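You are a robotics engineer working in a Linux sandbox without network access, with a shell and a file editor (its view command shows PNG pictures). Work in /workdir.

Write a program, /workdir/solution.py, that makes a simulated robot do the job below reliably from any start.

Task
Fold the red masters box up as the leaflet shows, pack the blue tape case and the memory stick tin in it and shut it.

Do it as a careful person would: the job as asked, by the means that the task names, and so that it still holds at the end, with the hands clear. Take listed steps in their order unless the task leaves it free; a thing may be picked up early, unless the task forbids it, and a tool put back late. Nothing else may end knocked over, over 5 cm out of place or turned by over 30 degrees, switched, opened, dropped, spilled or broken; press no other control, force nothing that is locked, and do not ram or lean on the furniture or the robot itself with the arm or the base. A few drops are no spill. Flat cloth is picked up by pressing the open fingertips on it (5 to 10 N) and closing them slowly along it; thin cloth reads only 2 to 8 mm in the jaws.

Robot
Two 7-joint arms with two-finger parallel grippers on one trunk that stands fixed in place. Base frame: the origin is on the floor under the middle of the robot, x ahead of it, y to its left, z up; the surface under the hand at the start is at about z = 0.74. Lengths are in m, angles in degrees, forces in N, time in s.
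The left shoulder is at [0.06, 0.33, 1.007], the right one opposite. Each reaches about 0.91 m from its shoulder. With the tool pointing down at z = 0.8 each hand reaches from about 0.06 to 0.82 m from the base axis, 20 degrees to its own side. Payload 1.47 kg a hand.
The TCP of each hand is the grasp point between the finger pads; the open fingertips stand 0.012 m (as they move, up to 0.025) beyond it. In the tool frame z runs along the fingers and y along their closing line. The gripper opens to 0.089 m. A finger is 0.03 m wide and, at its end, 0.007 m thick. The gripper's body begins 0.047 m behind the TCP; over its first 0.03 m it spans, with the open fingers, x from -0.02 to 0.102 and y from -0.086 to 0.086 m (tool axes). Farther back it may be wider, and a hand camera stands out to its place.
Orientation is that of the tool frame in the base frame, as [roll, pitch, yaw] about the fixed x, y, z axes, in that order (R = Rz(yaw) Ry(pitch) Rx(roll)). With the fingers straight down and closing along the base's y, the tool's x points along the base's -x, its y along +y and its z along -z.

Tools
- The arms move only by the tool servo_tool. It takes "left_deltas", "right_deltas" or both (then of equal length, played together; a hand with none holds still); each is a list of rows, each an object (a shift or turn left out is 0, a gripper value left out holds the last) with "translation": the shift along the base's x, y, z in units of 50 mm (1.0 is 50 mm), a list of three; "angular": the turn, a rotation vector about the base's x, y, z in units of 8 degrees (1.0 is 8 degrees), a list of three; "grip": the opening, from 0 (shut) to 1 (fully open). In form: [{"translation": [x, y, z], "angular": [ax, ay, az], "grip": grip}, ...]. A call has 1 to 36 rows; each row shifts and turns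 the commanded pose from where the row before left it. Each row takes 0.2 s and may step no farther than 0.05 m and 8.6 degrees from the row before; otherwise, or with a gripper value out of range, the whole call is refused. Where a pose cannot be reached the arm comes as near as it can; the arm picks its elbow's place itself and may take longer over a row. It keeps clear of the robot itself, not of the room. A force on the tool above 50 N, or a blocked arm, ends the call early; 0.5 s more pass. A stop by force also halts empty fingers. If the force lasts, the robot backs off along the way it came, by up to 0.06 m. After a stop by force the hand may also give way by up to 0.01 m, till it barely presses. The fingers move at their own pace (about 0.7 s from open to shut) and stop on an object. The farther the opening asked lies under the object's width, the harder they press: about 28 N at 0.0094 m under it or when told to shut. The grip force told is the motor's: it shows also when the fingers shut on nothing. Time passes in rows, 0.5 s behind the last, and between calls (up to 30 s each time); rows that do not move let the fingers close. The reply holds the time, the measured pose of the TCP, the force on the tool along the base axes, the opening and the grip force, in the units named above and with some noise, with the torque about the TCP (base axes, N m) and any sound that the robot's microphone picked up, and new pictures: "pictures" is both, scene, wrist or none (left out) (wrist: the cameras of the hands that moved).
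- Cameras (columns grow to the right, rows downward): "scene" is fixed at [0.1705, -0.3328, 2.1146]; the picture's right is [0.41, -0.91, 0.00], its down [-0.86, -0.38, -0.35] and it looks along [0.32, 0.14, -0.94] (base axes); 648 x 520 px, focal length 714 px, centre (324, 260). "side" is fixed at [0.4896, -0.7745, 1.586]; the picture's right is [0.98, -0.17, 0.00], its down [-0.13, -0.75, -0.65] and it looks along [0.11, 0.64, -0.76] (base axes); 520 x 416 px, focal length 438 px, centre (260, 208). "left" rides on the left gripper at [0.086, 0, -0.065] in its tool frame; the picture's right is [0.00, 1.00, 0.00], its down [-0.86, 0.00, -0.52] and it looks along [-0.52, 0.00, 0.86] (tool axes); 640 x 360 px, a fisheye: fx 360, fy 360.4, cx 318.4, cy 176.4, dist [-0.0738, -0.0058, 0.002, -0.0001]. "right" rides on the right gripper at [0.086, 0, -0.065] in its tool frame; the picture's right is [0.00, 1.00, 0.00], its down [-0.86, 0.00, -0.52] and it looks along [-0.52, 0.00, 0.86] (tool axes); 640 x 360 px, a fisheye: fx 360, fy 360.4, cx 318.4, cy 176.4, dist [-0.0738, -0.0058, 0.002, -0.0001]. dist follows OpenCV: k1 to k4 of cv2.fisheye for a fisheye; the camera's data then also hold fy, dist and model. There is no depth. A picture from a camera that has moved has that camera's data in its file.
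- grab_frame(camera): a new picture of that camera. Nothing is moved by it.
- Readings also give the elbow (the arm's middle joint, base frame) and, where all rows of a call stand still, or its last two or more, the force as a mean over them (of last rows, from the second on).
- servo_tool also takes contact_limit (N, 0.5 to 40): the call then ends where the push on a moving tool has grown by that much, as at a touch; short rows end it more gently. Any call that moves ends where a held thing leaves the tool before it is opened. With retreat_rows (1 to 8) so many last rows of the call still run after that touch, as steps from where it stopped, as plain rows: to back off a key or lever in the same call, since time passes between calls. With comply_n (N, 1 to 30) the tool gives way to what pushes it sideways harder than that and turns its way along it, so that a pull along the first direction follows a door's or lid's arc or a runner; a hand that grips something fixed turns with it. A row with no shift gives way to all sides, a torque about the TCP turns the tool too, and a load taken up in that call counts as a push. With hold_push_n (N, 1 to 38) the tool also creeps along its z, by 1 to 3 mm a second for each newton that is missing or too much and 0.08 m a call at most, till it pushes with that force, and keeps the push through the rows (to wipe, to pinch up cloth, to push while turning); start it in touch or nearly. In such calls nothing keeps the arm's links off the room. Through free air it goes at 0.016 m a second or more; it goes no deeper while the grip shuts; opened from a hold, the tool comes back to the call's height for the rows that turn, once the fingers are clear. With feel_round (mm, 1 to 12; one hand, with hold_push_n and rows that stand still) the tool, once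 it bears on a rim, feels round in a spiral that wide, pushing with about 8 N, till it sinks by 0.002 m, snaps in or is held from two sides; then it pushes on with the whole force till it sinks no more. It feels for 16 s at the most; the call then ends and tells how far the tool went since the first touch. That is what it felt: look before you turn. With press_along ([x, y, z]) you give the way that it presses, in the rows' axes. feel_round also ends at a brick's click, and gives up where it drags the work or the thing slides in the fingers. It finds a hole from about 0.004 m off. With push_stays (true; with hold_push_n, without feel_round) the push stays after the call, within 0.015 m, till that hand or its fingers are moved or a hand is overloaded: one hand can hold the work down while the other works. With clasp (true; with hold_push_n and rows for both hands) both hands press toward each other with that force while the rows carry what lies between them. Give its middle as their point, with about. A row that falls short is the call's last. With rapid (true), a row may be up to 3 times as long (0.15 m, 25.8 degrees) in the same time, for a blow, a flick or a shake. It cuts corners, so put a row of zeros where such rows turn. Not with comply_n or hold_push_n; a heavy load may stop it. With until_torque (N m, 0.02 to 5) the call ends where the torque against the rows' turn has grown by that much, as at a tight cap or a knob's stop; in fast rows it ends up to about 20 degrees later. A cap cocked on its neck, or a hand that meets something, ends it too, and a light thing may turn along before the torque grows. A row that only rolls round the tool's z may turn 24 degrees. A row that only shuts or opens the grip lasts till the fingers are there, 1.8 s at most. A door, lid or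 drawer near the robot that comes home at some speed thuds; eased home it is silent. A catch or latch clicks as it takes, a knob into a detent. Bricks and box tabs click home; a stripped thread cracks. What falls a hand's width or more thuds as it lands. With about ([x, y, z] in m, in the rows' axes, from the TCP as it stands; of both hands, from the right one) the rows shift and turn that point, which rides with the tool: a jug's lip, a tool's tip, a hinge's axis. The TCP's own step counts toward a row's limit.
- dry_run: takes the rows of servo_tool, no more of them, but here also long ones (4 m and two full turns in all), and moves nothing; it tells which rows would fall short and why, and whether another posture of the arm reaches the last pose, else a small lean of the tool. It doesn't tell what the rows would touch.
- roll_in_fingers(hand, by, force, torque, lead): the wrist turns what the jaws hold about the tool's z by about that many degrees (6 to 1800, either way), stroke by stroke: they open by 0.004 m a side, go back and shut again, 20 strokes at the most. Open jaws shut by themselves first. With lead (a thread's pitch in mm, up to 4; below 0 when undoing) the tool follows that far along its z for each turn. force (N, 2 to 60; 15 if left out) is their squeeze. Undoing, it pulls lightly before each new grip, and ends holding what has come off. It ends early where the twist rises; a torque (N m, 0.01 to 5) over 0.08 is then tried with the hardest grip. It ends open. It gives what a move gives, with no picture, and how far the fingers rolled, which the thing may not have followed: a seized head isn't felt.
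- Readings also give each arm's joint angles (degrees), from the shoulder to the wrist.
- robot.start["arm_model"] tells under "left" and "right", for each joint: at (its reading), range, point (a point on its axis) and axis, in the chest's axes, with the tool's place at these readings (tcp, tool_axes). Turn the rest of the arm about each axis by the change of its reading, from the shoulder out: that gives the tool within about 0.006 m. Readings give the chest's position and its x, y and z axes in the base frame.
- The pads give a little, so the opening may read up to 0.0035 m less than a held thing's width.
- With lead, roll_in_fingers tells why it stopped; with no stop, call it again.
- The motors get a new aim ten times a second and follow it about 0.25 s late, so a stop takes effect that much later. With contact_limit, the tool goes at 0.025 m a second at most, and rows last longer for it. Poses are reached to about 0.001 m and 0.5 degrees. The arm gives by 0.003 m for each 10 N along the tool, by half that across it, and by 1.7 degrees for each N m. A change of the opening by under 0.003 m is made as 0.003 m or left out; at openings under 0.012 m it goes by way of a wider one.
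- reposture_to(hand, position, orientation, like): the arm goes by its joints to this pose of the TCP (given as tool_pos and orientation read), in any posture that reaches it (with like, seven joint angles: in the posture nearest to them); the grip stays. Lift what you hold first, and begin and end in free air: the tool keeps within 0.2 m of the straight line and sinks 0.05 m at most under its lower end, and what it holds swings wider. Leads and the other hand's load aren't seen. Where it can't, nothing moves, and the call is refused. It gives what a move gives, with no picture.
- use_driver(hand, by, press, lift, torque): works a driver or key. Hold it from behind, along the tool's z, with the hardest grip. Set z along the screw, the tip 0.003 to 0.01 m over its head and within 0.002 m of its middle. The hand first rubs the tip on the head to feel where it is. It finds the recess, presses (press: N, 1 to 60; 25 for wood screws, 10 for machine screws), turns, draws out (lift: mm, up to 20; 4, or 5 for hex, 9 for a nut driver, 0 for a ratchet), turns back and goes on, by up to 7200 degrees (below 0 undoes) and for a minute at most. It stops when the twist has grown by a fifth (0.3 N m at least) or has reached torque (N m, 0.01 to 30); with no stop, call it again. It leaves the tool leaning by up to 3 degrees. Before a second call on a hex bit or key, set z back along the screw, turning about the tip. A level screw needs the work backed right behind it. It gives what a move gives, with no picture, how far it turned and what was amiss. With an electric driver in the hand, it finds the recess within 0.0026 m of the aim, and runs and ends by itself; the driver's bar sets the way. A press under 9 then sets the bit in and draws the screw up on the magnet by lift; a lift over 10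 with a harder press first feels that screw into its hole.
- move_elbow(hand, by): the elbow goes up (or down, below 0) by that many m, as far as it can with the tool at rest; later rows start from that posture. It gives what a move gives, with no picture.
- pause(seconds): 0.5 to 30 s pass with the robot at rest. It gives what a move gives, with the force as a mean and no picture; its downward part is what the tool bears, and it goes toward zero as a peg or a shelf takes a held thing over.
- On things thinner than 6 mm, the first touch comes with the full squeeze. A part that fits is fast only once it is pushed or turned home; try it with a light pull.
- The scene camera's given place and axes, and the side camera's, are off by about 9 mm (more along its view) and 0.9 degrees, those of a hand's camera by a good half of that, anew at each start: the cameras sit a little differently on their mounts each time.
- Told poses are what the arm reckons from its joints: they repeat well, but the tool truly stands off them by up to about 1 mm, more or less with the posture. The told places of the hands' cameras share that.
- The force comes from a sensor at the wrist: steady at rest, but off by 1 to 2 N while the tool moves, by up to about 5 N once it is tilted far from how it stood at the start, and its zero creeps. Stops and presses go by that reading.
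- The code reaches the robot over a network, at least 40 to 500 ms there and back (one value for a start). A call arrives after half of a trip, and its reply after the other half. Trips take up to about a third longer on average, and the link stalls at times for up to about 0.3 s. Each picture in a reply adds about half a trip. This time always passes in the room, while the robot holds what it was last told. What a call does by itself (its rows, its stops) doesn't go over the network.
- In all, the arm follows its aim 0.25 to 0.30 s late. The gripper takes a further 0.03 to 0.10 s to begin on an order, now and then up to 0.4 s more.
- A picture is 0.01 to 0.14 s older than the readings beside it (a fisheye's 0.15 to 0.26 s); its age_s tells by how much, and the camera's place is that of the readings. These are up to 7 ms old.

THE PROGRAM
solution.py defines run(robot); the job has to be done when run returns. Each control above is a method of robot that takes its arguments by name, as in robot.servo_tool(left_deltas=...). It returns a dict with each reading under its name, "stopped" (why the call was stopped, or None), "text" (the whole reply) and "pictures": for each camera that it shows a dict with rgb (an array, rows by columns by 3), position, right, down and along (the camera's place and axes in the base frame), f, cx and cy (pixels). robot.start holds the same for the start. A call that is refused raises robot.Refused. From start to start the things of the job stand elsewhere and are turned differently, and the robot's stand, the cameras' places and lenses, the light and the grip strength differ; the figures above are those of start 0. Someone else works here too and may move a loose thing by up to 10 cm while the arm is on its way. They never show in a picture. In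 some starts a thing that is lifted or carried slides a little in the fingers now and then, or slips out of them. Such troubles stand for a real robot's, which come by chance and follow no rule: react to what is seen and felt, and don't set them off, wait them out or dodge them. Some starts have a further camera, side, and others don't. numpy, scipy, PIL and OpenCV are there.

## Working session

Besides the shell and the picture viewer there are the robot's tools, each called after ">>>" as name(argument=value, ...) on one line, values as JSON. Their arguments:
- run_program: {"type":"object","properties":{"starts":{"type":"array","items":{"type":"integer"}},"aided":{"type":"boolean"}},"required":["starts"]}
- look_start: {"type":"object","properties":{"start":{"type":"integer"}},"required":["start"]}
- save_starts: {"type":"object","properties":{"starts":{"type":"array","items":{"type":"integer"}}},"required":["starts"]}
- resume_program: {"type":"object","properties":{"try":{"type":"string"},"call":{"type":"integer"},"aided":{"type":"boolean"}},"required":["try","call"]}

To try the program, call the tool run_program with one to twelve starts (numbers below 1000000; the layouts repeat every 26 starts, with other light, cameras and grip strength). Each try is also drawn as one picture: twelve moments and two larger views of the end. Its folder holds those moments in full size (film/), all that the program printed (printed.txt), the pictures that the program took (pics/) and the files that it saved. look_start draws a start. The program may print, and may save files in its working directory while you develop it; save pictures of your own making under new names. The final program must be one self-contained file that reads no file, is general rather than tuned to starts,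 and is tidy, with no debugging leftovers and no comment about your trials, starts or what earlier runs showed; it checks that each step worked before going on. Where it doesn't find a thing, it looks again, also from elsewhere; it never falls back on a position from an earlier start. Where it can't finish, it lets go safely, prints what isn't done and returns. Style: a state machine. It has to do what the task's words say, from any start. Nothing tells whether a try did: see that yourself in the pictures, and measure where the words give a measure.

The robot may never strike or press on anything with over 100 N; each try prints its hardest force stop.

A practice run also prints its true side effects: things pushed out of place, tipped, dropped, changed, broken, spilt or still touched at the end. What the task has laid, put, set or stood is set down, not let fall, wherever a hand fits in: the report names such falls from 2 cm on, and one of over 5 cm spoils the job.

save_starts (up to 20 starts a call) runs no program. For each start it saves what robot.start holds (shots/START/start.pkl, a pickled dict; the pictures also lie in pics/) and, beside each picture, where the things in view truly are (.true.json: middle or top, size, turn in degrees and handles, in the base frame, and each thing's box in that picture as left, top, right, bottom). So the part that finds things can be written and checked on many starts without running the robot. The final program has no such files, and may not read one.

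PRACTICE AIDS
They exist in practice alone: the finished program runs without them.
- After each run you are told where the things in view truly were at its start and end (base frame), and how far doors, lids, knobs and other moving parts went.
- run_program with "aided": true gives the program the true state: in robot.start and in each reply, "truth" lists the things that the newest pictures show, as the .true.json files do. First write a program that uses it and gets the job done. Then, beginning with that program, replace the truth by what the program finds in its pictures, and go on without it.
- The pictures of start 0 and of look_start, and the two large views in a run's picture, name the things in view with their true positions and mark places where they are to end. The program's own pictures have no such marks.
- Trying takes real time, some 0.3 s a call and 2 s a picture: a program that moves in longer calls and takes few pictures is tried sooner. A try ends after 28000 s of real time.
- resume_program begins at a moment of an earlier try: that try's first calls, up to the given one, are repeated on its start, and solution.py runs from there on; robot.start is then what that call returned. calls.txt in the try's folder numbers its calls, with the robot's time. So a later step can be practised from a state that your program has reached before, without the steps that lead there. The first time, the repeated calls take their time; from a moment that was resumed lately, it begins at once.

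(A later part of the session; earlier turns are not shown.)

View /workdir/v/a.png

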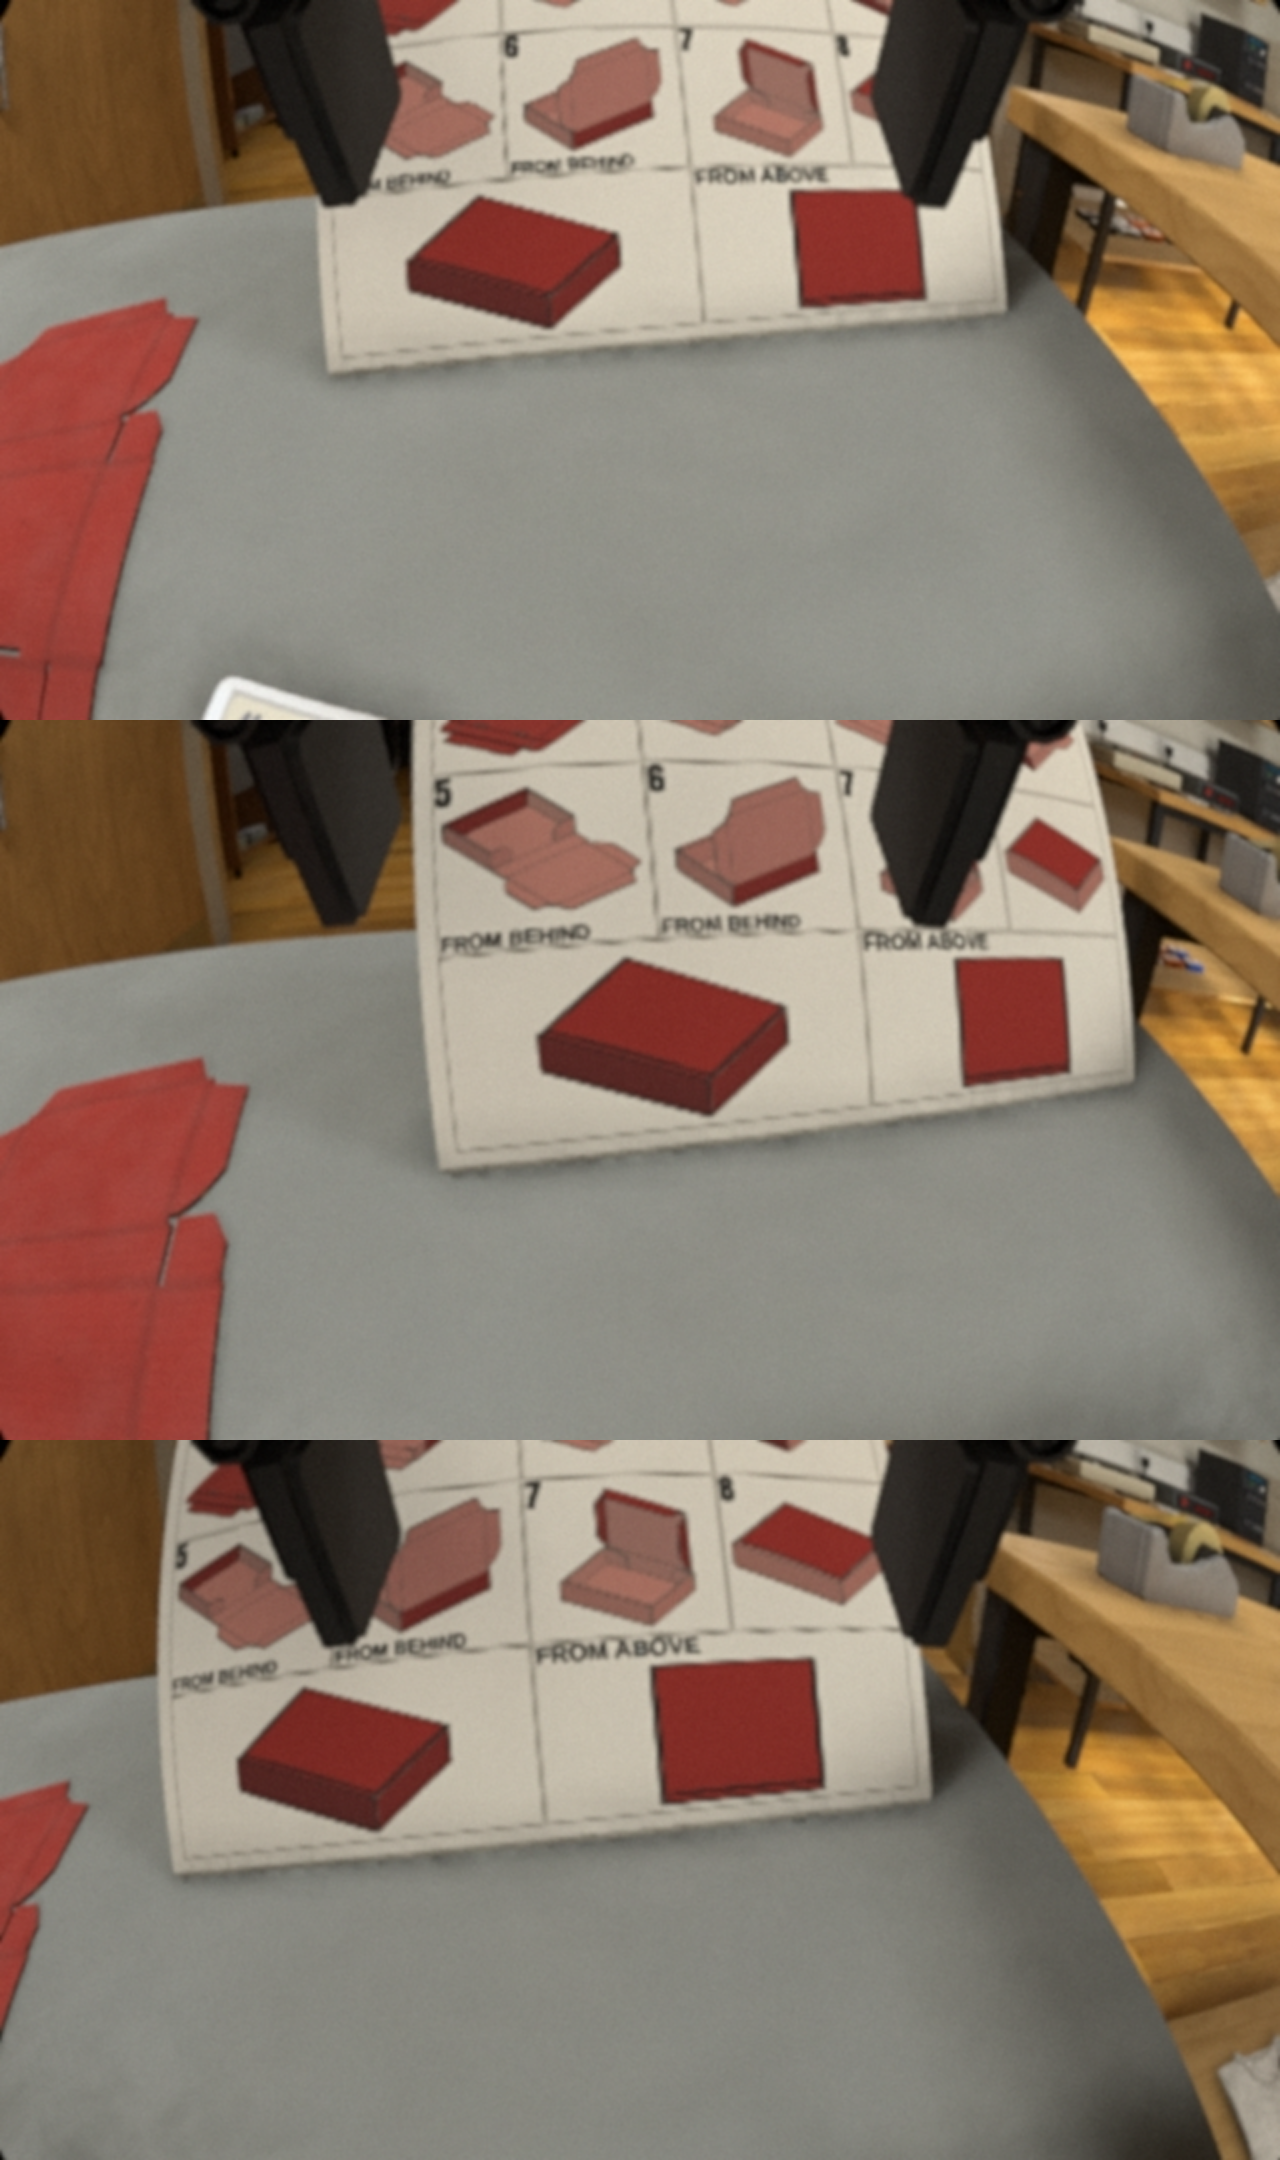

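View /workdir/v/b.png

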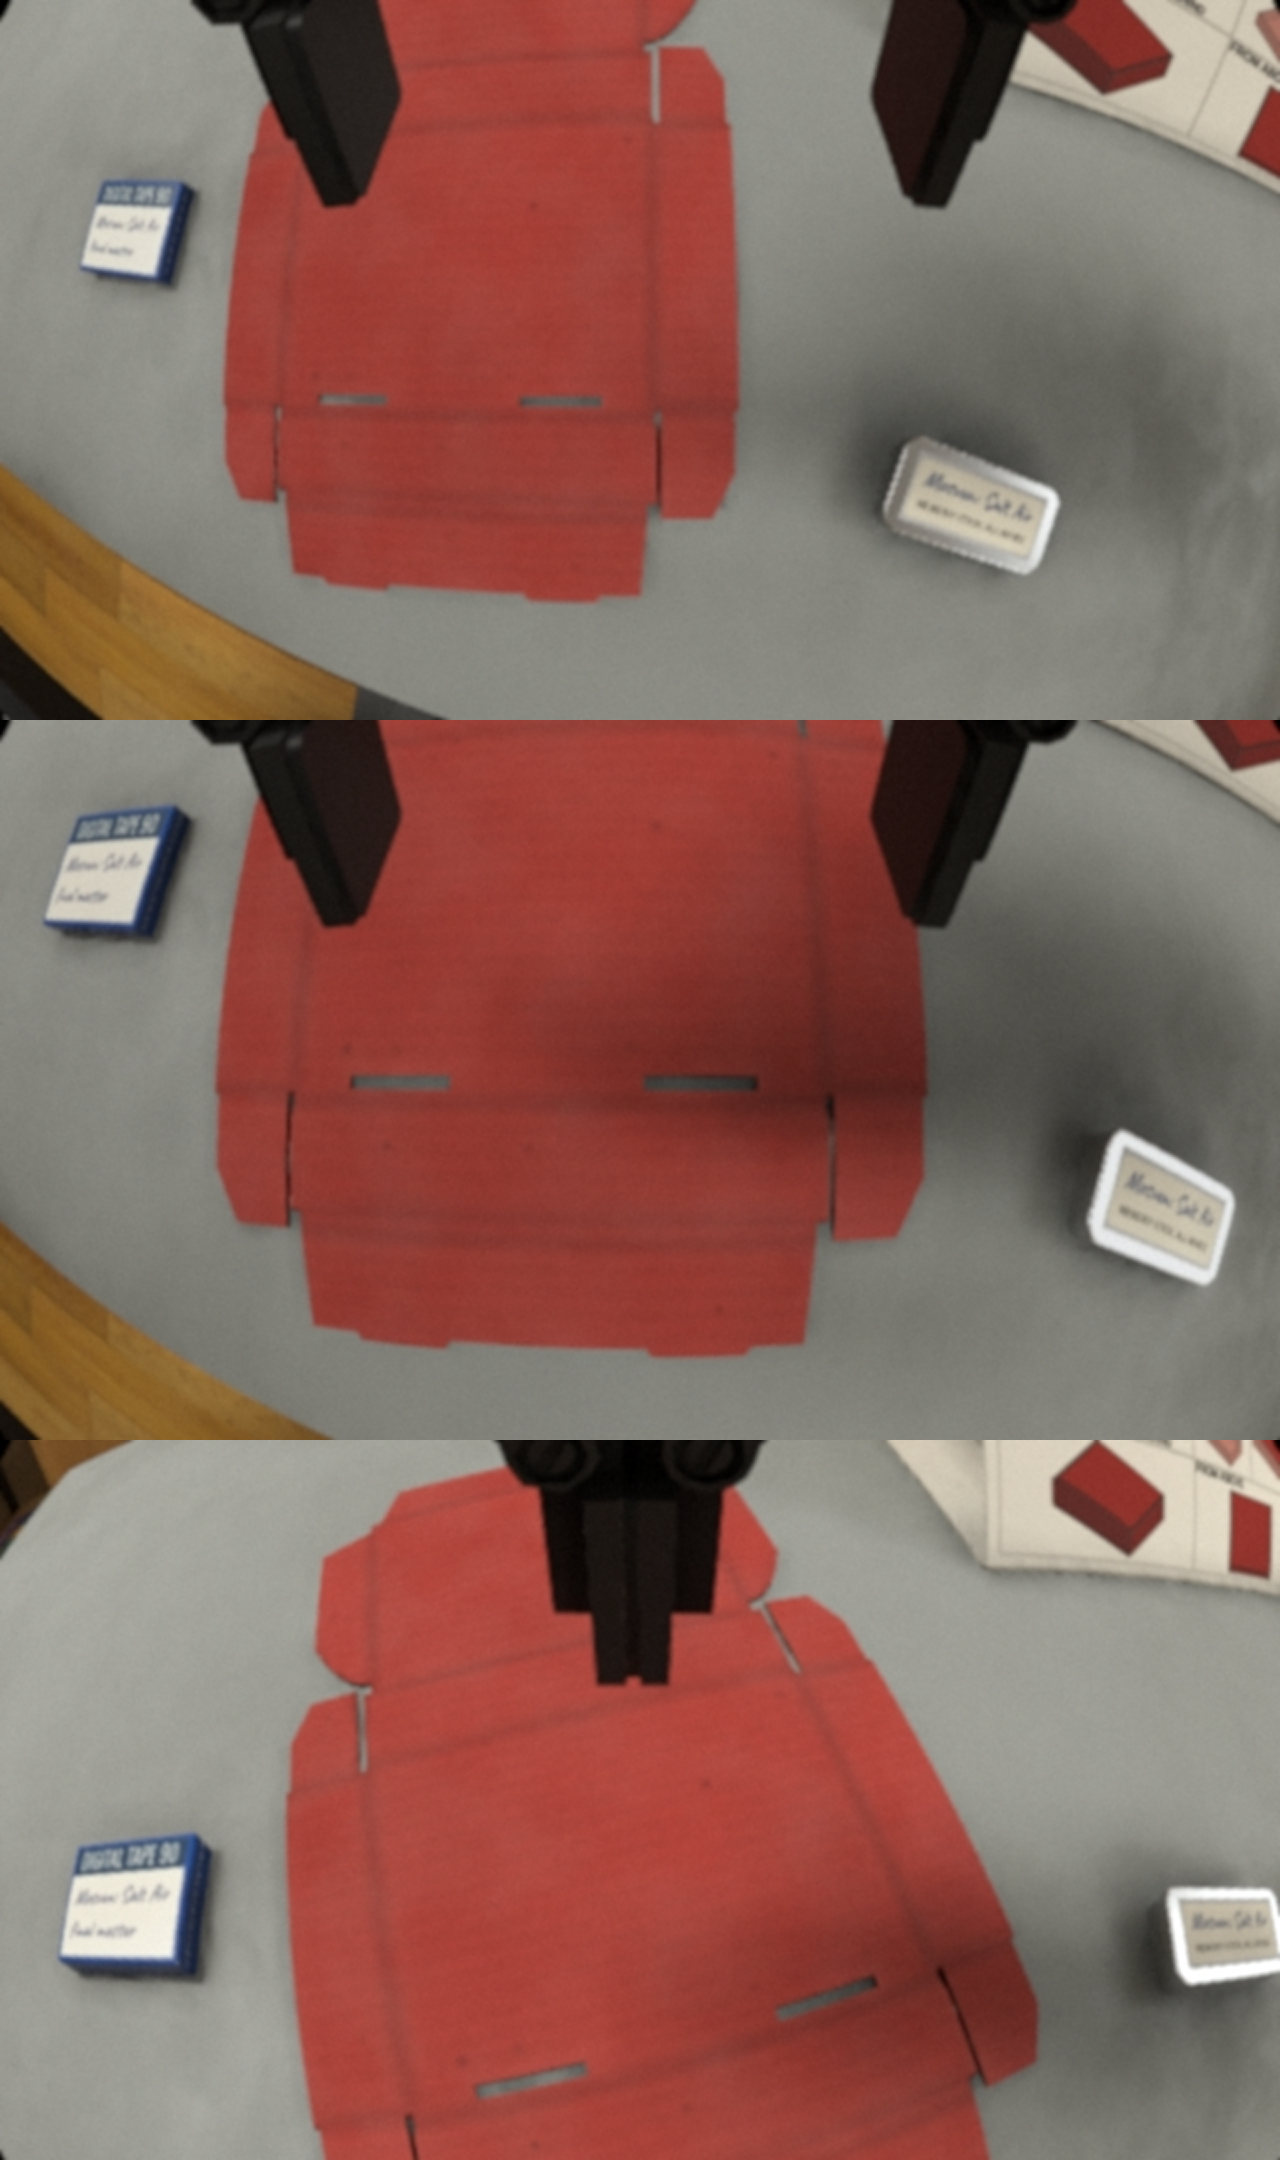

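```bash
cd /workdir; mkdir -p dev; cat > dev/lib.py <<'E'
import numpy as np, cv2, time
from scipy.spatial.transform import Rotation as Rot, Slerp
np.set_printoptions(suppress=True,precision=4,linewidth=200)
DOWN=Rot.from_euler('xyz',[180,0,180],degrees=True)
def rz(a): return Rot.from_euler('z',a,degrees=True)
def ry(a): return Rot.from_euler('y',a,degrees=True)
def rx(a): return Rot.from_euler('x',a,degrees=True)
def pose(r,h):
    return np.array(r[h+'_tool_pos']), Rot.from_euler('xyz',r[h+'_orientation'],degrees=True)
class X:
    def __init__(s,robot):
        s.robot=robot; s.r=robot.start
        s.cmd={h:pose(s.r,h) for h in ('left','right')}
        s.T={}; s.upd(s.r)
    def upd(s,r):
        s.r=r
        if r.get('truth'):
            tr=r['truth']
            if isinstance(tr,dict): tr=tr.get('things',tr)
            for t in tr: s.T[t['name'].replace('red masters box ','')]=t
    def sync(s,h): s.cmd[h]=pose(s.r,h)
    def rep(s,tag='',hs=('left','right')):
        r=s.r
        for h in hs:
            print(f"[{tag}] t={r['time']} {h[0]} p={np.array(r[h+'_tool_pos'])} o={r[h+'_orientation']} F={r.get(h+'_mean force',r[h+'_wrist_force'])} op={r[h+'_opening']} g={r[h+'_grasp_force']} q={r[h+'_joint angles']}")
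        if r['stopped']: print('   STOP',r['stopped'])
        for l in r['text'].split('\n'):
            if 'reach' in l or 'sound' in l or 'heard' in l: print('   ',l)
    def angles(s,tag=''):
        print(f'[{tag}]',{n:t['now'] for n,t in s.T.items() if 'now' in t and abs(t['now'])>0.4}, s.T['red masters box']['centre'],s.T['red masters box']['yaw'],s.T['red masters box']['tilt'])
    def go(s,left=None,right=None,step=0.045,astep=8,still=0,tag=None,**kw):
        """left/right: list of (p,R,grip) waypoints (or one)"""
        W={h:(w if isinstance(w,list) else [w]) for h,w in (('left',left),('right',right)) if w is not None}
        K=max(len(w) for w in W.values())
        rows={h:[] for h in W}
        for k in range(K):
            seg={}
            for h,w in W.items():
                p0,R0=s.cmd[h]
                e=w[min(k,len(w)-1)]
                p1=p0 if e[0] is None else np.array(e[0],float); R1=R0 if e[1] is None else e[1]
                seg[h]=(p1-p0,np.degrees((R1*R0.inv()).as_rotvec()),e[2] if len(e)>2 else None)
                s.cmd[h]=(p1,R1)
            n=int(max(max(1,np.ceil(np.linalg.norm(d)/step-1e-9),np.ceil(np.linalg.norm(rv)/astep-1e-9)) for d,rv,g in seg.values()))
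            for h,(d,rv,g) in seg.items():
                for i in range(n):
                    o={'translation':list(d/n/0.05),'angular':list(rv/n/8)}
                    if g is not None:o['grip']=float(g)
                    rows[h].append(o)
        for h in rows: rows[h]+=[{'translation':[0,0,0]}]*still
        N=len(next(iter(rows.values())))
        pic=kw.pop('pictures','none')
        for i in range(0,N,36):
            r=s.robot.servo_tool(**{h+'_deltas':v[i:i+36] for h,v in rows.items()},pictures=pic if i+36>=N else 'none',**kw)
            s.upd(r)
            if r['stopped']: break
        if r['stopped'] or 'out of reach' in r['text'] or 'hold_push_n' in kw:
            for h in rows: s.sync(h)
        if tag is not None: s.rep(tag,list(rows))
        return r
    def look(s,cam):
        r=s.robot.grab_frame(camera=cam)
        if r.get('truth'):
            tr=r['truth']
            for t in tr: s.T[t['name'].replace('red masters box ','')]=t
        return r
E
cat > dev/e1.py <<'E'
def run(robot):
    x=X(robot)
    print(robot.start['truth'][:2])
    x.go(left=([0.4,0.35,1.0],DOWN),tag='a')
    x.go(right=([0.66,-0.36,1.03],ry(-30)*DOWN),still=2,pictures='wrist',tag='leaf')
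    x.go(right=([0.45,-0.2,1.0],DOWN),tag='b')
    # left gripper as seen by right camera
    x.go(right=[([0.45,-0.2,1.0],rz(-135)*DOWN),([0.45,-0.2,1.0],rz(-270)*DOWN)],tag='b')
    x.go(right=([0.47,-0.05,0.95],rx(45)*rz(-270)*DOWN),tag='b')
    x.go(left=([0.47,0.06,0.89],DOWN,0),still=4,tag='l')
    x.look('right')
    x.go(left=([0.47,0.06,0.89],rz(-90)*DOWN,0),still=2,tag='l')
    x.look('right')
    x.go(left=([0.47,0.06,0.89],rz(-90)*DOWN,0.5),still=4,tag='l')
    x.look('right')
    x.go(left=([0.47,0.06,0.89],rz(-90)*DOWN,1),still=4,tag='l')
    r=x.look('right')
    print(r['text'])
    x.go(right=([0.45,-0.25,1.0],rz(-270)*DOWN),tag='b')
    for g in (1,0.75,0.5,0.25,0):
        x.go(left=([0.45,0.35,0.80],rz(-90)*DOWN,g),still=4)
        x.go(left=([0.45,0.35,0.74],None),step=0.004,contact_limit=3,tag=f'touch{g}')
        x.go(left=(None,None),still=3,tag='still')
        x.sync('left')
    x.go(left=(x.cmd['left'][0]+[0,0,-0.002],None),still=3,tag='press2')
    x.go(left=(None,None),still=3,tag='still')
    x.go(left=(x.cmd['left'][0]+[0,0,-0.002],None),still=3,tag='press2')
    x.go(left=(None,None),still=3,tag='still')
    x.go(left=(x.cmd['left'][0]+[0,0,0.05],None),still=3,tag='up')
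    print(x.cmd['left'][0])
E
cat dev/lib.py dev/e1.py > solution.py
```

```text
(no output)
```

>>> run_program(starts=[0], aided=true)

```text
start 0: the program ran to its end; ended at 72 s after 36 calls; force stops 0; side effects: none; picture: runs/004_start0/film.png
truly, at the start (base frame, m): red masters box middle [0.566, 0.004, 0.741], turned -74.0 degrees; blue tape case middle [0.537, 0.216, 0.748], turned -83.0 degrees; red masters box inside top [0.568, 0.005, 0.743], turned -74.0 degrees; memory stick tin middle [0.52, -0.261, 0.748], turned -95.0 degrees; red masters box left front ear middle [0.448, 0.085, 0.741], turned to 0.0 degrees (shut 90.0, open 0.0); red masters box right front ear middle [0.509, -0.127, 0.741], turned to 0.0 degrees (shut 90.0, open 0.0); red masters box left side middle [0.536, 0.111, 0.741], turned to 0.0 degrees (shut 90.0, open 0.0); red masters box inner wall middle [0.436, -0.033, 0.741], turned to 0.0 degrees (shut 90.0, open 0.0); red masters box wall top middle [0.457, -0.027, 0.741], turned to 0.0 degrees (shut 90.0, open 0.0); red masters box front wall middle [0.479, -0.021, 0.741], turned to -0.0 degrees (shut 90.0, open 0.0); red masters box right side middle [0.597, -0.102, 0.741], turned to 0.0 degrees (shut 90.0, open 0.0); red masters box left back ear middle [0.622, 0.135, 0.741], turned to 0.0 degrees (shut 90.0, open 0.0); red masters box back wall middle [0.653, 0.029, 0.741], turned to 0.0 degrees (shut 90.0, open 0.0); red masters box right back ear middle [0.683, -0.077, 0.741], turned to 0.0 degrees (shut 90.0, open 0.0); red masters box left lid wing middle [0.71, 0.151, 0.741], turned to 0.0 degrees (shut 90.0, open 0.0); red masters box lid middle [0.736, 0.053, 0.741], turned to 0.0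 degrees (shut 90.0, open 0.0)
truly, at the end (base frame, m): red masters box middle [0.566, 0.004, 0.741], turned -74.0 degrees; blue tape case middle [0.537, 0.216, 0.748], turned -83.0 degrees; red masters box inside top [0.568, 0.005, 0.743], turned -74.0 degrees; memory stick tin middle [0.52, -0.261, 0.748], turned -95.0 degrees; red masters box left side middle [0.536, 0.111, 0.741], turned to 0.0 degrees (shut 90.0, open 0.0); red masters box left front ear middle [0.448, 0.085, 0.741], turned to 0.0 degrees (shut 90.0, open 0.0); red masters box left back ear middle [0.622, 0.135, 0.741], turned to 0.0 degrees (shut 90.0, open 0.0); red masters box right front ear middle [0.509, -0.127, 0.741], turned to 0.0 degrees (shut 90.0, open 0.0); red masters box left lid wing middle [0.71, 0.151, 0.741], turned to 0.0 degrees (shut 90.0, open 0.0); red masters box front wall middle [0.479, -0.021, 0.741], turned to -0.0 degrees (shut 90.0, open 0.0); red masters box wall top middle [0.457, -0.027, 0.741], turned to 0.0 degrees (shut 90.0, open 0.0); red masters box inner wall middle [0.436, -0.033, 0.741], turned to 0.0 degrees (shut 90.0, open 0.0); red masters box right side middle [0.597, -0.102, 0.741], turned to 0.0 degrees (shut 90.0, open 0.0); red masters box back wall middle [0.653, 0.029, 0.741], turned to 0.0 degrees (shut 90.0, open 0.0); red masters box lid middle [0.736, 0.053, 0.741], turned to 0.0 degrees (shut 90.0, open 0.0); red masters box right back ear middle [0.683, -0.077, 0.741], turned to 0.0 degrees (shut 90.0, open 0.0)
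truly, parts that move: red masters box left front ear turns from 90 (shut) to 0 (open) degrees: 0 at the start, 0 to 0 on the way, 0 at the end; red masters box right front ear turns from 90 (shut) to 0 (open) degrees: 0 at the start, 0 to 0 on the way, 0 at the end; red masters box left side turns from 90 (shut) to 0 (open) degrees: 0 at the start, 0 to 0 on the way, 0 at the end; red masters box inner wall turns from 90 (shut) to 0 (open) degrees: 0 at the start, 0 to 0 on the way, 0 at the end; red masters box wall top turns from 90 (shut) to 0 (open) degrees: 0 at the start, 0 to 0 on the way, 0 at the end; red masters box front wall turns from 90 (shut) to 0 (open) degrees: -0 at the start, -0 to -0 on the way, -0 at the end; red masters box right side turns from 90 (shut) to 0 (open) degrees: 0 at the start, 0 to 0 on the way, 0 at the end; red masters box left back ear turns from 90 (shut) to 0 (open) degrees: 0 at the start, 0 to 0 on the way, 0 at the end
tool changed by as much as was asked; the commanded pose now lies on the row's line, as far along as the tool got
[still] t=53.4 l p=[0.4418 0.2717 0.7658] o=[-173.0, -7.2, 123.6] F=[-0.43, -0.31, 2.71] op=0.0672 g=0.3 q=[-68.0, 109.5, 99.2, 129.7, -91.7, 115.9, -174.3]
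[touch0.5] t=55.4 l p=[0.4439 0.275  0.7684] o=[-173.4, -6.7, 123.2] F=[0.2, -0.6, 0.7] op=0.044 g=0.0 q=[-68.7, 109.0, 99.3, 130.1, -91.6, 115.3, -175.3]
   STOP stopped in row 2 (left hand): the force on the tool changed by as much as was asked; the commanded pose now lies on the row's line, as far along as the tool got
[still] t=56.8 l p=[0.444  0.2751 0.7684] o=[-173.3, -6.7, 123.2] F=[0.18, -0.4, 0.35] op=0.044 g=0.1 q=[-68.7, 109.0, 99.3, 130.0, -91.6, 115.4, -175.2]
[touch0.25] t=58.7 l p=[0.4442 0.2754 0.7687] o=[-173.4, -6.6, 123.3] F=[-0.4, -0.4, 0.2] op=0.0221 g=0.1 q=[-68.9, 108.8, 99.2, 130.1, -91.5, 115.1, -175.3]
   STOP stopped in row 2 (left hand): the force on the tool changed by as much as was asked; the commanded pose now lies on the row's line, as far along as the tool got
[still] t=60.1 l p=[0.4453 0.276  0.7687] o=[-173.4, -6.6, 123.3] F=[-0.4, -0.33, -0.07] op=0.0221 g=0.1 q=[-68.8, 108.7, 99.3, 129.9, -91.5, 115.0, -175.4]
[touch0] t=62.9 l p=[0.4444 0.2802 0.7662] o=[-173.1, -7.0, 124.4] F=[-0.4, -0.1, 0.0] op=0.0 g=22.1 q=[-69.4, 108.4, 98.8, 129.7, -91.2, 114.9, -174.9]
   STOP stopped in row 4 (left hand): the force on the tool changed by as much as was asked; the commanded pose now lies on the row's line, as far along as the tool got
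[still] t=64.4 l p=[0.4444 0.2801 0.7662] o=[-173.1, -7.0, 124.4] F=[-0.43, -0.04, 0.07] op=0.0 g=22.1 q=[-69.4, 108.4, 98.8, 129.8, -91.3, 114.8, -174.9]
[press2] t=65.9 l p=[0.4444 0.2799 0.7661] o=[-173.1, -6.9, 124.4] F=[-1.32, 0.11, 4.63] op=0.0 g=22.2 q=[-69.7, 106.7, 98.1, 129.8, -90.4, 113.2, -174.9]
[still] t=67.3 l p=[0.4444 0.2799 0.7661] o=[-173.1, -6.9, 124.4] F=[-1.25, 0.09, 4.76] op=0.0 g=21.9 q=[-69.7, 106.7, 98.1, 129.8, -90.4, 113.2, -174.9]
[press2] t=68.8 l p=[0.4444 0.2799 0.7661] o=[-173.2, -6.8, 124.3] F=[-3.25, 1.0, 8.96] op=0.0 g=22.3 q=[-70.1, 104.8, 97.2, 129.9, -89.3, 111.3, -174.9]
[still] t=70.2 l p=[0.4444 0.2799 0.7661] o=[-173.2, -6.8, 124.3] F=[-3.13, 1.06, 8.99] op=0.0 g=22.3 q=[-70.1, 104.8, 97.2, 129.9, -89.3, 111.3, -174.9]
[up] t=71.8 l p=[0.4443 0.2804 0.8122] o=[-173.0, -7.1, 124.8] F=[-0.2, 0.01, 0.06] op=0.0 g=22.5 q=[-68.8, 98.0, 102.0, 128.4, -80.8, 110.7, -173.4]
[0.4444 0.2801 0.8122]
```

```bash
cd /workdir; head -c 5000 runs/004_start0/printed.txt | cut -c1-330; ls runs/004_start0/pics | grep png
```

```text
[{'name': 'red masters box', 'centre': [0.566, 0.004, 0.741], 'size': [0.183, 0.143, 0.003], 'yaw': -74.0, 'tilt': 0, 'foot_top_z': [0.74, 0.743]}, {'name': 'blue tape case', 'centre': [0.537, 0.216, 0.748], 'size': [0.08, 0.057, 0.016], 'yaw': -83.0, 'tilt': 0, 'foot_top_z': [0.74, 0.756]}]
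[a] t=2.4 l p=[0.4009 0.3494 1.    ] o=[-180.0, 0.0, 180.0] F=[0.1, 0.0, 0.3] op=0.0888 g=0.1 q=[27.7, -29.6, -26.0, 136.2, -13.2, 71.3, -171.0]
[leaf] t=5.0 r p=[ 0.66   -0.3598  1.0298] o=[-179.9, 29.7, -179.9] F=[0.74, -0.19, 0.1] op=0.0888 g=0.0 q=[101.4, -22.4, -97.2, 111.7, -34.8, 38.8, -160.0]
[b] t=6.9 r p=[ 0.4497 -0.1994  1.0006] o=[-179.8, 0.2, -179.9] F=[0.1, 0.2, 0.1] op=0.0888 g=0.0 q=[83.0, -24.4, -55.8, 123.8, -21.4, 71.6, -143.5]
[b] t=14.4 r p=[ 0.4497 -0.1991  1.0004] o=[-179.9, -0.1, -89.9] F=[-0.1, -0.1, 0.0] op=0.0888 g=0.0 q=[42.3, -13.4, -21.7, 124.5, -5.4, 68.0, 113.0]
[b] t=16.4 r p=[ 0.47   -0.05    0.9503] o=[-179.8, 45.0, -90.0] F=[-0.1, 0.2, -0.3] op=0.0888 g=0.0 q=[49.9, -1.4, -29.5, 130.8, 58.9, 49.7, 70.4]
[l] t=20.2 l p=[0.4697 0.0608 0.8907] o=[-180.0, -0.1, 180.0] F=[-0.03, -0.19, -0.14] op=0.0 g=22.6 q=[42.9, 9.1, -9.9, 119.1, 2.0, 52.0, -148.1]
[l] t=24.2 l p=[0.4691 0.0602 0.8905] o=[-179.9, -0.1, 103.2] F=[0.0, 0.1, 0.1] op=0.0 g=22.3 q=[-31.7, 91.1, 109.7, 112.4, -83.1, 108.7, -175.1]
    left hand out of reach, approached as far as the arm can: row 11 (row 11: joint 7 at its end (1 is at the shoulder); short by 0.0 m and 6.0 degrees)
[l] t=26.6 l p=[0.4694 0.0605 0.89  ] o=[-179.9, 0.0, 102.8] F=[-0.4, -0.3, 0.0] op=0.0448 g=0.0 q=[-30.5, 94.6, 112.0, 112.4, -85.7, 112.0, -175.3]
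    left hand out of reach, approached as far as the arm can: row 1 (row 1: joint 7 at its end (1 is at the shoulder); short by 0.0 m and 6.0 degrees)
[l] t=28.1 l p=[0.4682 0.0609 0.8902] o=[179.7, 0.0, 102.5] F=[-0.4, 0.0, 0.5] op=0.0888 g=0.0 q=[-27.2, 102.1, 117.3, 112.9, -91.6, 119.6, -175.2]
    left hand out of reach, approached as far as the arm can: row 1 (row 1: joint 7 at its end (1 is at the shoulder); short by 0.002 m and 6.0 degrees)
taken
[b] t=30.1 r p=[ 0.4503 -0.2493  1.001 ] o=[-179.7, 0.4, -90.0] F=[-0.2, -0.4, 0.0] op=0.0888 g=0.0 q=[38.0, -16.6, -23.9, 127.0, -6.8, 68.0, 107.5]
[touch1] t=42.6 l p=[0.4547 0.1816 0.8133] o=[-176.4, -3.6, 111.9] F=[0.0, -0.3, -0.1] op=0.0888 g=0.0 q=[-50.9, 108.8, 107.4, 126.0, -91.7, 118.1, -175.1]
[still] t=44.1 l p=[0.4548 0.1815 0.8135] o=[-176.4, -3.6, 111.9] F=[-0.19, -0.49, -0.11] op=0.0888 g=0.2 q=[-50.8, 108.8, 107.4, 126.0, -91.7, 118.1, -175.1]
[touch0.75] t=52.0 l p=[0.4414 0.272  0.7657] o=[-173.2, -6.6, 123.1] F=[0.3, -0.1, 1.6] op=0.0672 g=0.4 q=[-68.6, 109.8, 99.1, 130.4, -92.1, 115.6, -175.0]
   STOP stopped in row 30 (left hand): the force on the tool changed by as much as was asked; the commanded pose now lies on the row's line, as far along as the tool got
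[still] t=53.4 l p=[0.4418 0.2717 0.7658] o=[-173.0, -7.2, 123.6] F=[-0.43, -0.31, 2.71] op=0.0672 g=0.3 q=[-68.0, 109.5, 99.2, 129.7, -91.7, 115.9, -174.3]
[touch0.5] t=55.4 l p=[0.4439 0.275  0.7684] o=[-173.4, -6.7, 123.2] F=[0.2, -0.6, 0.7] op=0.044 g=0.0 q=[-68.7, 109.0, 99.3, 130.1, -91.6, 115.3, -175.3]
   STOP stopped in row 2 (left hand): the force on the tool changed by as much as was asked; the commanded pose now lies on the row's line, as far along as the tool got
[still] t=56.8 l p=[0.444  0.2751 0.7684] o=[-173.3, -6.7, 123.2] F=[0.18, -0.4, 0.35] op=0.044 g=0.1 q=[-68.7, 109.0, 99.3, 130.0, -91.6, 115.4, -175.2]
[touch0.25] t=58.7 l p=[0.4442 0.2754 0.7687] o=[-173.4, -6.6, 123.3] F=[-0.4, -0.4, 0.2] op=0.0221 g=0.1 q=[-68.9, 108.8, 99.2, 130.1, -91.5, 115.1, -175.3]
   STOP stopped in row 2 (left hand): the force on the tool changed by as much as was asked; the commanded pose now lies on the row's line, as far along as the tool got
[still] t=60.1 l p=[0.4453 0.276  0.7687] o=[-173.4, -6.6, 123.3] F=[-0.4, -0.33, -0.07] op=0.0221 g=0.1 q=[-68.8, 108.7, 99.3, 129.9, -91.5, 115.0, -175.4]
[touch0] t=62.9 l p=[0.4444 0.2802 0.7662] o=[-173.1, -7.0, 124.4] F=[-0.4, -0.1, 0.0] op=0.0 g=22.1 q=[-69.4, 108.4, 98.8, 129.7, -91.2, 114.9, -174.9]
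   STOP stopped in row 4 (left hand): the force on the tool changed by as much as was asked; the commanded pose now lies on the row's line, as far along as the tool got
[still] t=64.4 l p=[0.4444 0.2801 0.7662] o=[-173.1, -7.0, 124.4] F=[-0.43, -0.04, 0.07] op=0.0 g=22.1 q=[-69.4, 108.4, 98.8, 129.8, -91.3, 114.8, -174.9]
[press2] t=65.9 l p=[0.4444 0.2799 0.7661] o=[-173.1, -6.9, 124.4] F=[-1.32, 0.11, 4.63] op=0.0 g=22.2 q=[-69.7, 106.7, 98.1, 129.8, -90.4, 113.2, -174.9]
[still] t=67.3 l p=[0.4444 0.2799 0.7661] o=[-173.1, -6.9, 124.4] F=[-1.25, 0.09, 4.76] op=0.0 g=21.9 q=[-69.7, 106.7, 98.1, 129.8, -90.4, 113.2, -174.9]
[press2] t=68.8 l p=[0.4444 0.2799 0.7661] o=[-173.2, -6.8, 124.3] F=[-3.25, 1.0, 8.96] op=0.0 g=22.3 q=[-70.1, 104.8, 97.2, 129.9, -89.3, 111.3, -174.9]
[still] t=70.2 l p=[0.4444 0.2799 0.7661] o=[-173.2, -6.
000_left.png
000_right.png
000_scene.png
000_side.png
002_right.png
010_right.png
012_right.png
015_right.png
017_right.png
```

```bash
cd /workdir; python3 -c "
import cv2,numpy as np
P='runs/004_start0/pics/'
a=cv2.imread(P+'002_right.png')[::-1,::-1]
cv2.imwrite('v/a.png',cv2.resize(a[:260,100:560],None,fx=2.5,fy=2.5,interpolation=cv2.INTER_CUBIC))
a=[cv2.imread(P+f'{i:03d}_right.png')[::-1,::-1] for i in (10,12,15,17)]
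a=[(255*(x/255.)**0.55).astype(np.uint8) for x in a]
cv2.imwrite('v/b.png',np.vstack([np.hstack(a[:2]),np.hstack(a[2:])]))
"
```

```text
(no output)
```

View /workdir/v/a.png

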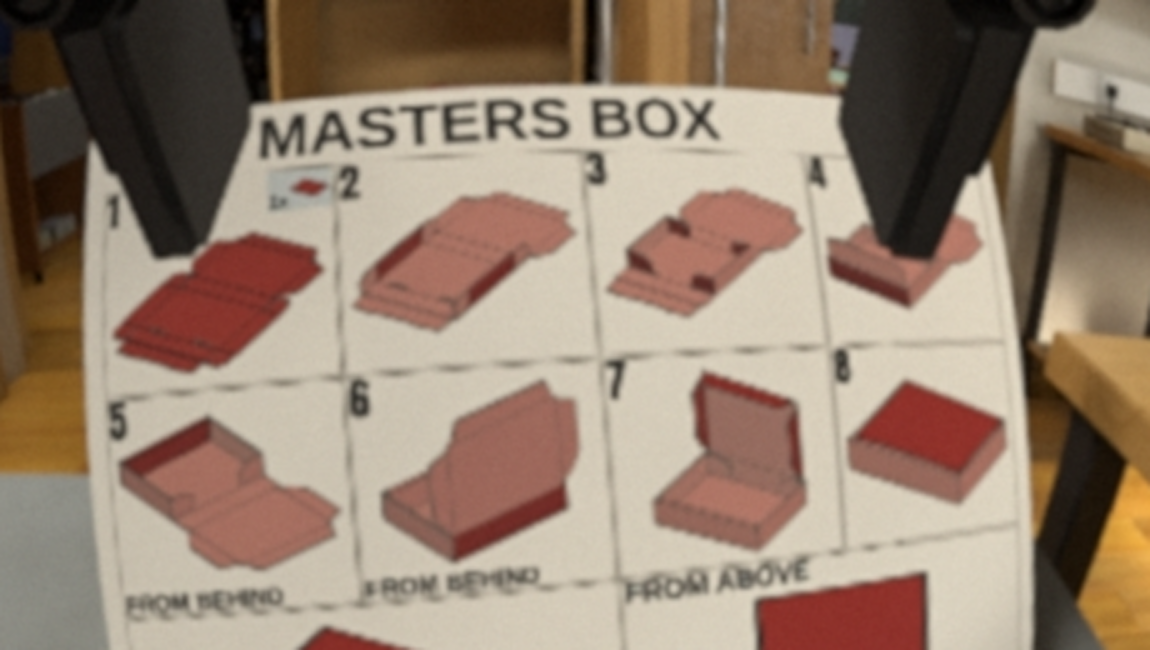

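View /workdir/v/b.png

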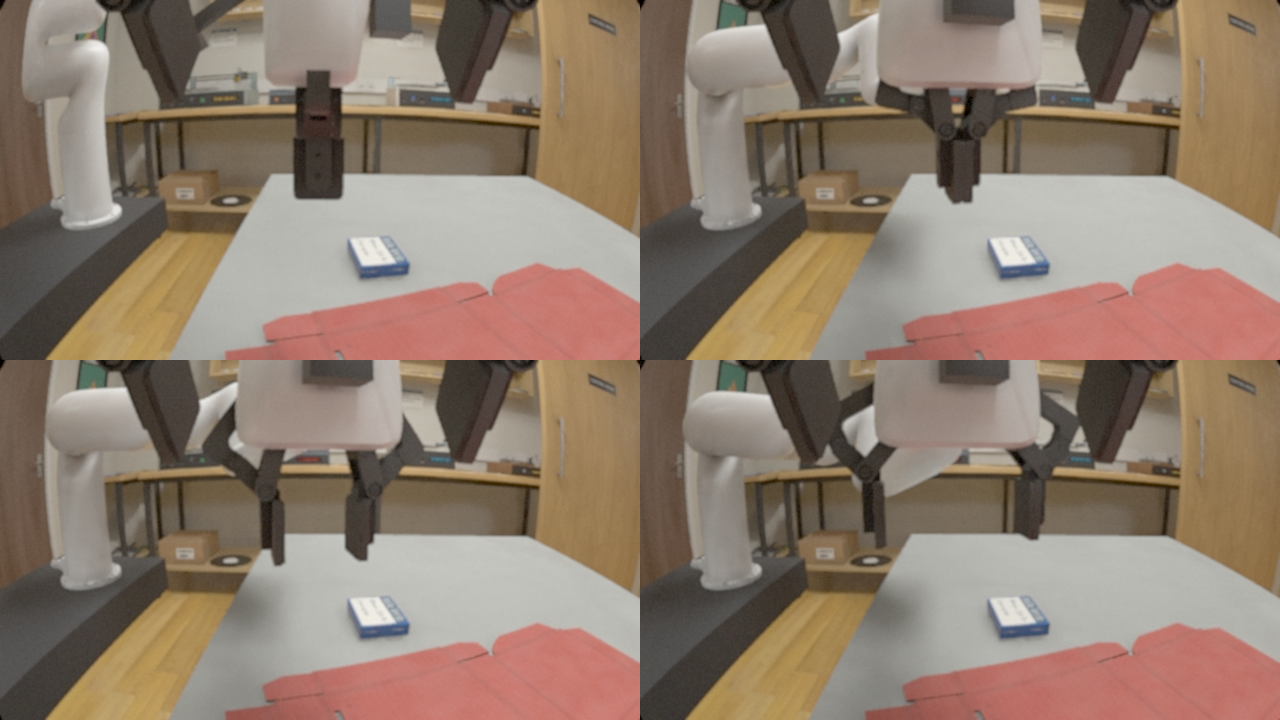

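```bash
cd /workdir; python3 - <<'E'
import re
s=open('dev/lib.py').read()
s=s.replace("np.set_printoptions","LOG=open('log.txt','w')\ndef print(*a):\n    LOG.write(' '.join(str(x) for x in a)+'\\n'); LOG.flush()\nnp.set_printoptions")
s+='''
    def frame(s):
        b=s.T['red masters box']; s.c=np.array(b['centre'][:2]+[0.74]); s.B=rz(b['yaw']+90)
    def W(s,p): return s.c+s.B.apply(np.array(p,float)/1000)
    def tip(s,p,R=None,g=None,off=(0,0,24)):
        R=s.B*(DOWN if R is None else R*DOWN)
        return (s.W(p)-R.apply(np.array(off)/1000),R,g)
    def Fb(s,h):
        return np.round(s.B.inv().apply(s.r.get(h+'_mean force',s.r[h+'_wrist_force'])),2)
    def tipb(s,h,off=(0,0,24)):
        p,R=pose(s.r,h)
        return np.round(s.B.inv().apply(p+R.apply(np.array(off)/1000)-s.c)*1000,1)
    def st(s,tag,cam='side'):
        if cam: s.look(cam)
        b=s.T['red masters box']
        print(f"[{tag}] t={s.r['time']} L{s.tipb('left')} F{s.Fb('left')} R{s.tipb('right')} F{s.Fb('right')}",{n:t['now'] for n,t in s.T.items() if 'now' in t and abs(t['now'])>0.4},b['centre'],b['yaw'],b['tilt'], s.r['stopped'] or '')
        for l in s.r['text'].split('\\n'):
            if 'reach' in l or 'sound' in l or 'heard' in l or 'clear' in l: print('   ',l)
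'''
open('dev/lib.py','w').write(s)
E
cat > dev/e2.py <<'E'
def run(robot):
    x=X(robot); x.frame()
    RT=rx(25)  # tool leaning to the right
    x.go(left=x.tip([0,150,60],g=0),right=x.tip([0,-40,60],RT,g=0),still=3,tag='above')
    x.go(left=x.tip([0,140,5]),right=x.tip([0,-40,12],RT),still=2,tag='above')
    x.go(left=x.tip([0,140,-5]),step=0.002,contact_limit=2,tag='touch')
    x.st('touch',None)
    z0=x.tipb('left')[2]
    x.go(left=x.tip([0,140,z0+0.7]),still=2); x.st('hover',None)
    x.go(right=x.tip([0,-40,-5],RT),step=0.002,contact_limit=8,tag='press')
    x.go(right=(None,None),still=2); x.st('press')
    # face of finger at y-7
    for y in (138,137,136,135,134):
        x.go(left=x.tip([0,y,z0+0.7]),still=2); x.st(f'y{y}',None)
        if x.Fb('left')[1]>3: break
    Rr=y-7-91.5
    for a in (10,20,30,45):
        x.go(left=x.tip([0,91.5+7+Rr*np.cos(np.radians(a)),z0+0.7+Rr*np.sin(np.radians(a))]),step=0.003,still=2); x.st(f'a{a}')
    x.go(left=x.tip([0,150,40]),still=2); x.st('rel')
    x.go(left=x.tip([0,150,80]),right=x.tip([0,-40,80],RT),still=2); x.st('rel')
E
cat dev/lib.py dev/e2.py > solution.py
```

```text
(no output)
```

>>> run_program(starts=[25], aided=true)

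```text
start 25: the program ran to its end; ended at 29 s after 24 calls; force stops 0; side effects: none; picture: runs/005_start25/film.png
truly, at the start (base frame, m): red masters box middle [0.56, -0.007, 0.741], turned -96.0 degrees; blue tape case middle [0.416, 0.279, 0.748], turned -84.0 degrees; red masters box inside top [0.562, -0.007, 0.743], turned -96.0 degrees; memory stick tin middle [0.495, -0.238, 0.748], turned -86.0 degrees; red masters box right front ear middle [0.458, -0.108, 0.741], turned to 0.0 degrees (shut 90.0, open 0.0); red masters box right side middle [0.549, -0.117, 0.741], turned to 0.0 degrees (shut 90.0, open 0.0); red masters box right back ear middle [0.639, -0.126, 0.741], turned to 0.0 degrees (shut 90.0, open 0.0); red masters box left front ear middle [0.479, 0.112, 0.741], turned to 0.0 degrees (shut 90.0, open 0.0); red masters box front wall middle [0.469, 0.002, 0.741], turned to -0.0 degrees (shut 90.0, open 0.0); red masters box wall top middle [0.447, 0.004, 0.741], turned to 0.0 degrees (shut 90.0, open 0.0); red masters box inner wall middle [0.425, 0.006, 0.741], turned to 0.0 degrees (shut 90.0, open 0.0); red masters box left side middle [0.571, 0.103, 0.741], turned to 0.0 degrees (shut 90.0, open 0.0); red masters box back wall middle [0.65, -0.016, 0.741], turned to 0.0 degrees (shut 90.0, open 0.0); red masters box right lid wing middle [0.728, -0.125, 0.741], turned to 0.0 degrees (shut 90.0, open 0.0); red masters box left back ear middle [0.66, 0.094, 0.741], turned to 0.0 degrees (shut 90.0, open 0.0); box leaflet middle [0.776, -0.38, 0.873], turned -74.0 degrees
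truly, at the end (base frame, m): red masters box middle [0.56, -0.007, 0.742], turned -95.0 degrees; blue tape case middle [0.416, 0.279, 0.748], turned -84.0 degrees; red masters box inside top [0.562, -0.007, 0.743], turned -95.0 degrees; memory stick tin middle [0.495, -0.238, 0.748], turned -86.0 degrees; red masters box left side middle [0.57, 0.103, 0.742], turned to 0.0 degrees (shut 90.0, open 0.0); red masters box right side middle [0.549, -0.117, 0.742], turned to 0.0 degrees (shut 90.0, open 0.0); red masters box left back ear middle [0.66, 0.094, 0.742], turned to 0.0 degrees (shut 90.0, open 0.0); red masters box front wall middle [0.47, 0.002, 0.742], turned to 0.0 degrees (shut 90.0, open 0.0); red masters box left front ear middle [0.479, 0.112, 0.742], turned to 0.0 degrees (shut 90.0, open 0.0); red masters box back wall middle [0.65, -0.016, 0.742], turned to -0.0 degrees (shut 90.0, open 0.0); red masters box right front ear middle [0.458, -0.108, 0.742], turned to 0.0 degrees (shut 90.0, open 0.0); red masters box right back ear middle [0.639, -0.125, 0.742], turned to 0.0 degrees (shut 90.0, open 0.0); red masters box wall top middle [0.447, 0.004, 0.742], turned to -0.0 degrees (shut 90.0, open 0.0); red masters box inner wall middle [0.425, 0.006, 0.742], turned to -0.0 degrees (shut 90.0, open 0.0); red masters box lid middle [0.735, -0.024, 0.742], turned to 0.0 degrees (shut 90.0, open 0.0); red masters box left lid wing middle [0.748, 0.077, 0.742], turned to 0.0 degrees (shut 90.0, open 0.0)
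truly, parts that move: red masters box right front ear turns from 90 (shut) to 0 (open) degrees: 0 at the start, 0 to 0 on the way, 0 at the end; red masters box right side turns from 90 (shut) to 0 (open) degrees: 0 at the start, 0 to 0 on the way, 0 at the end; red masters box right back ear turns from 90 (shut) to 0 (open) degrees: 0 at the start, 0 to 0 on the way, 0 at the end; red masters box left front ear turns from 90 (shut) to 0 (open) degrees: 0 at the start, 0 to 0 on the way, 0 at the end; red masters box front wall turns from 90 (shut) to 0 (open) degrees: -0 at the start, -0 to -0 on the way, 0 at the end; red masters box wall top turns from 90 (shut) to 0 (open) degrees: 0 at the start, 0 to 0 on the way, -0 at the end; red masters box inner wall turns from 90 (shut) to 0 (open) degrees: 0 at the start, 0 to 0 on the way, -0 at the end; red masters box left side turns from 90 (shut) to 0 (open) degrees: 0 at the start, 0 to 0 on the way, 0 at the end
```

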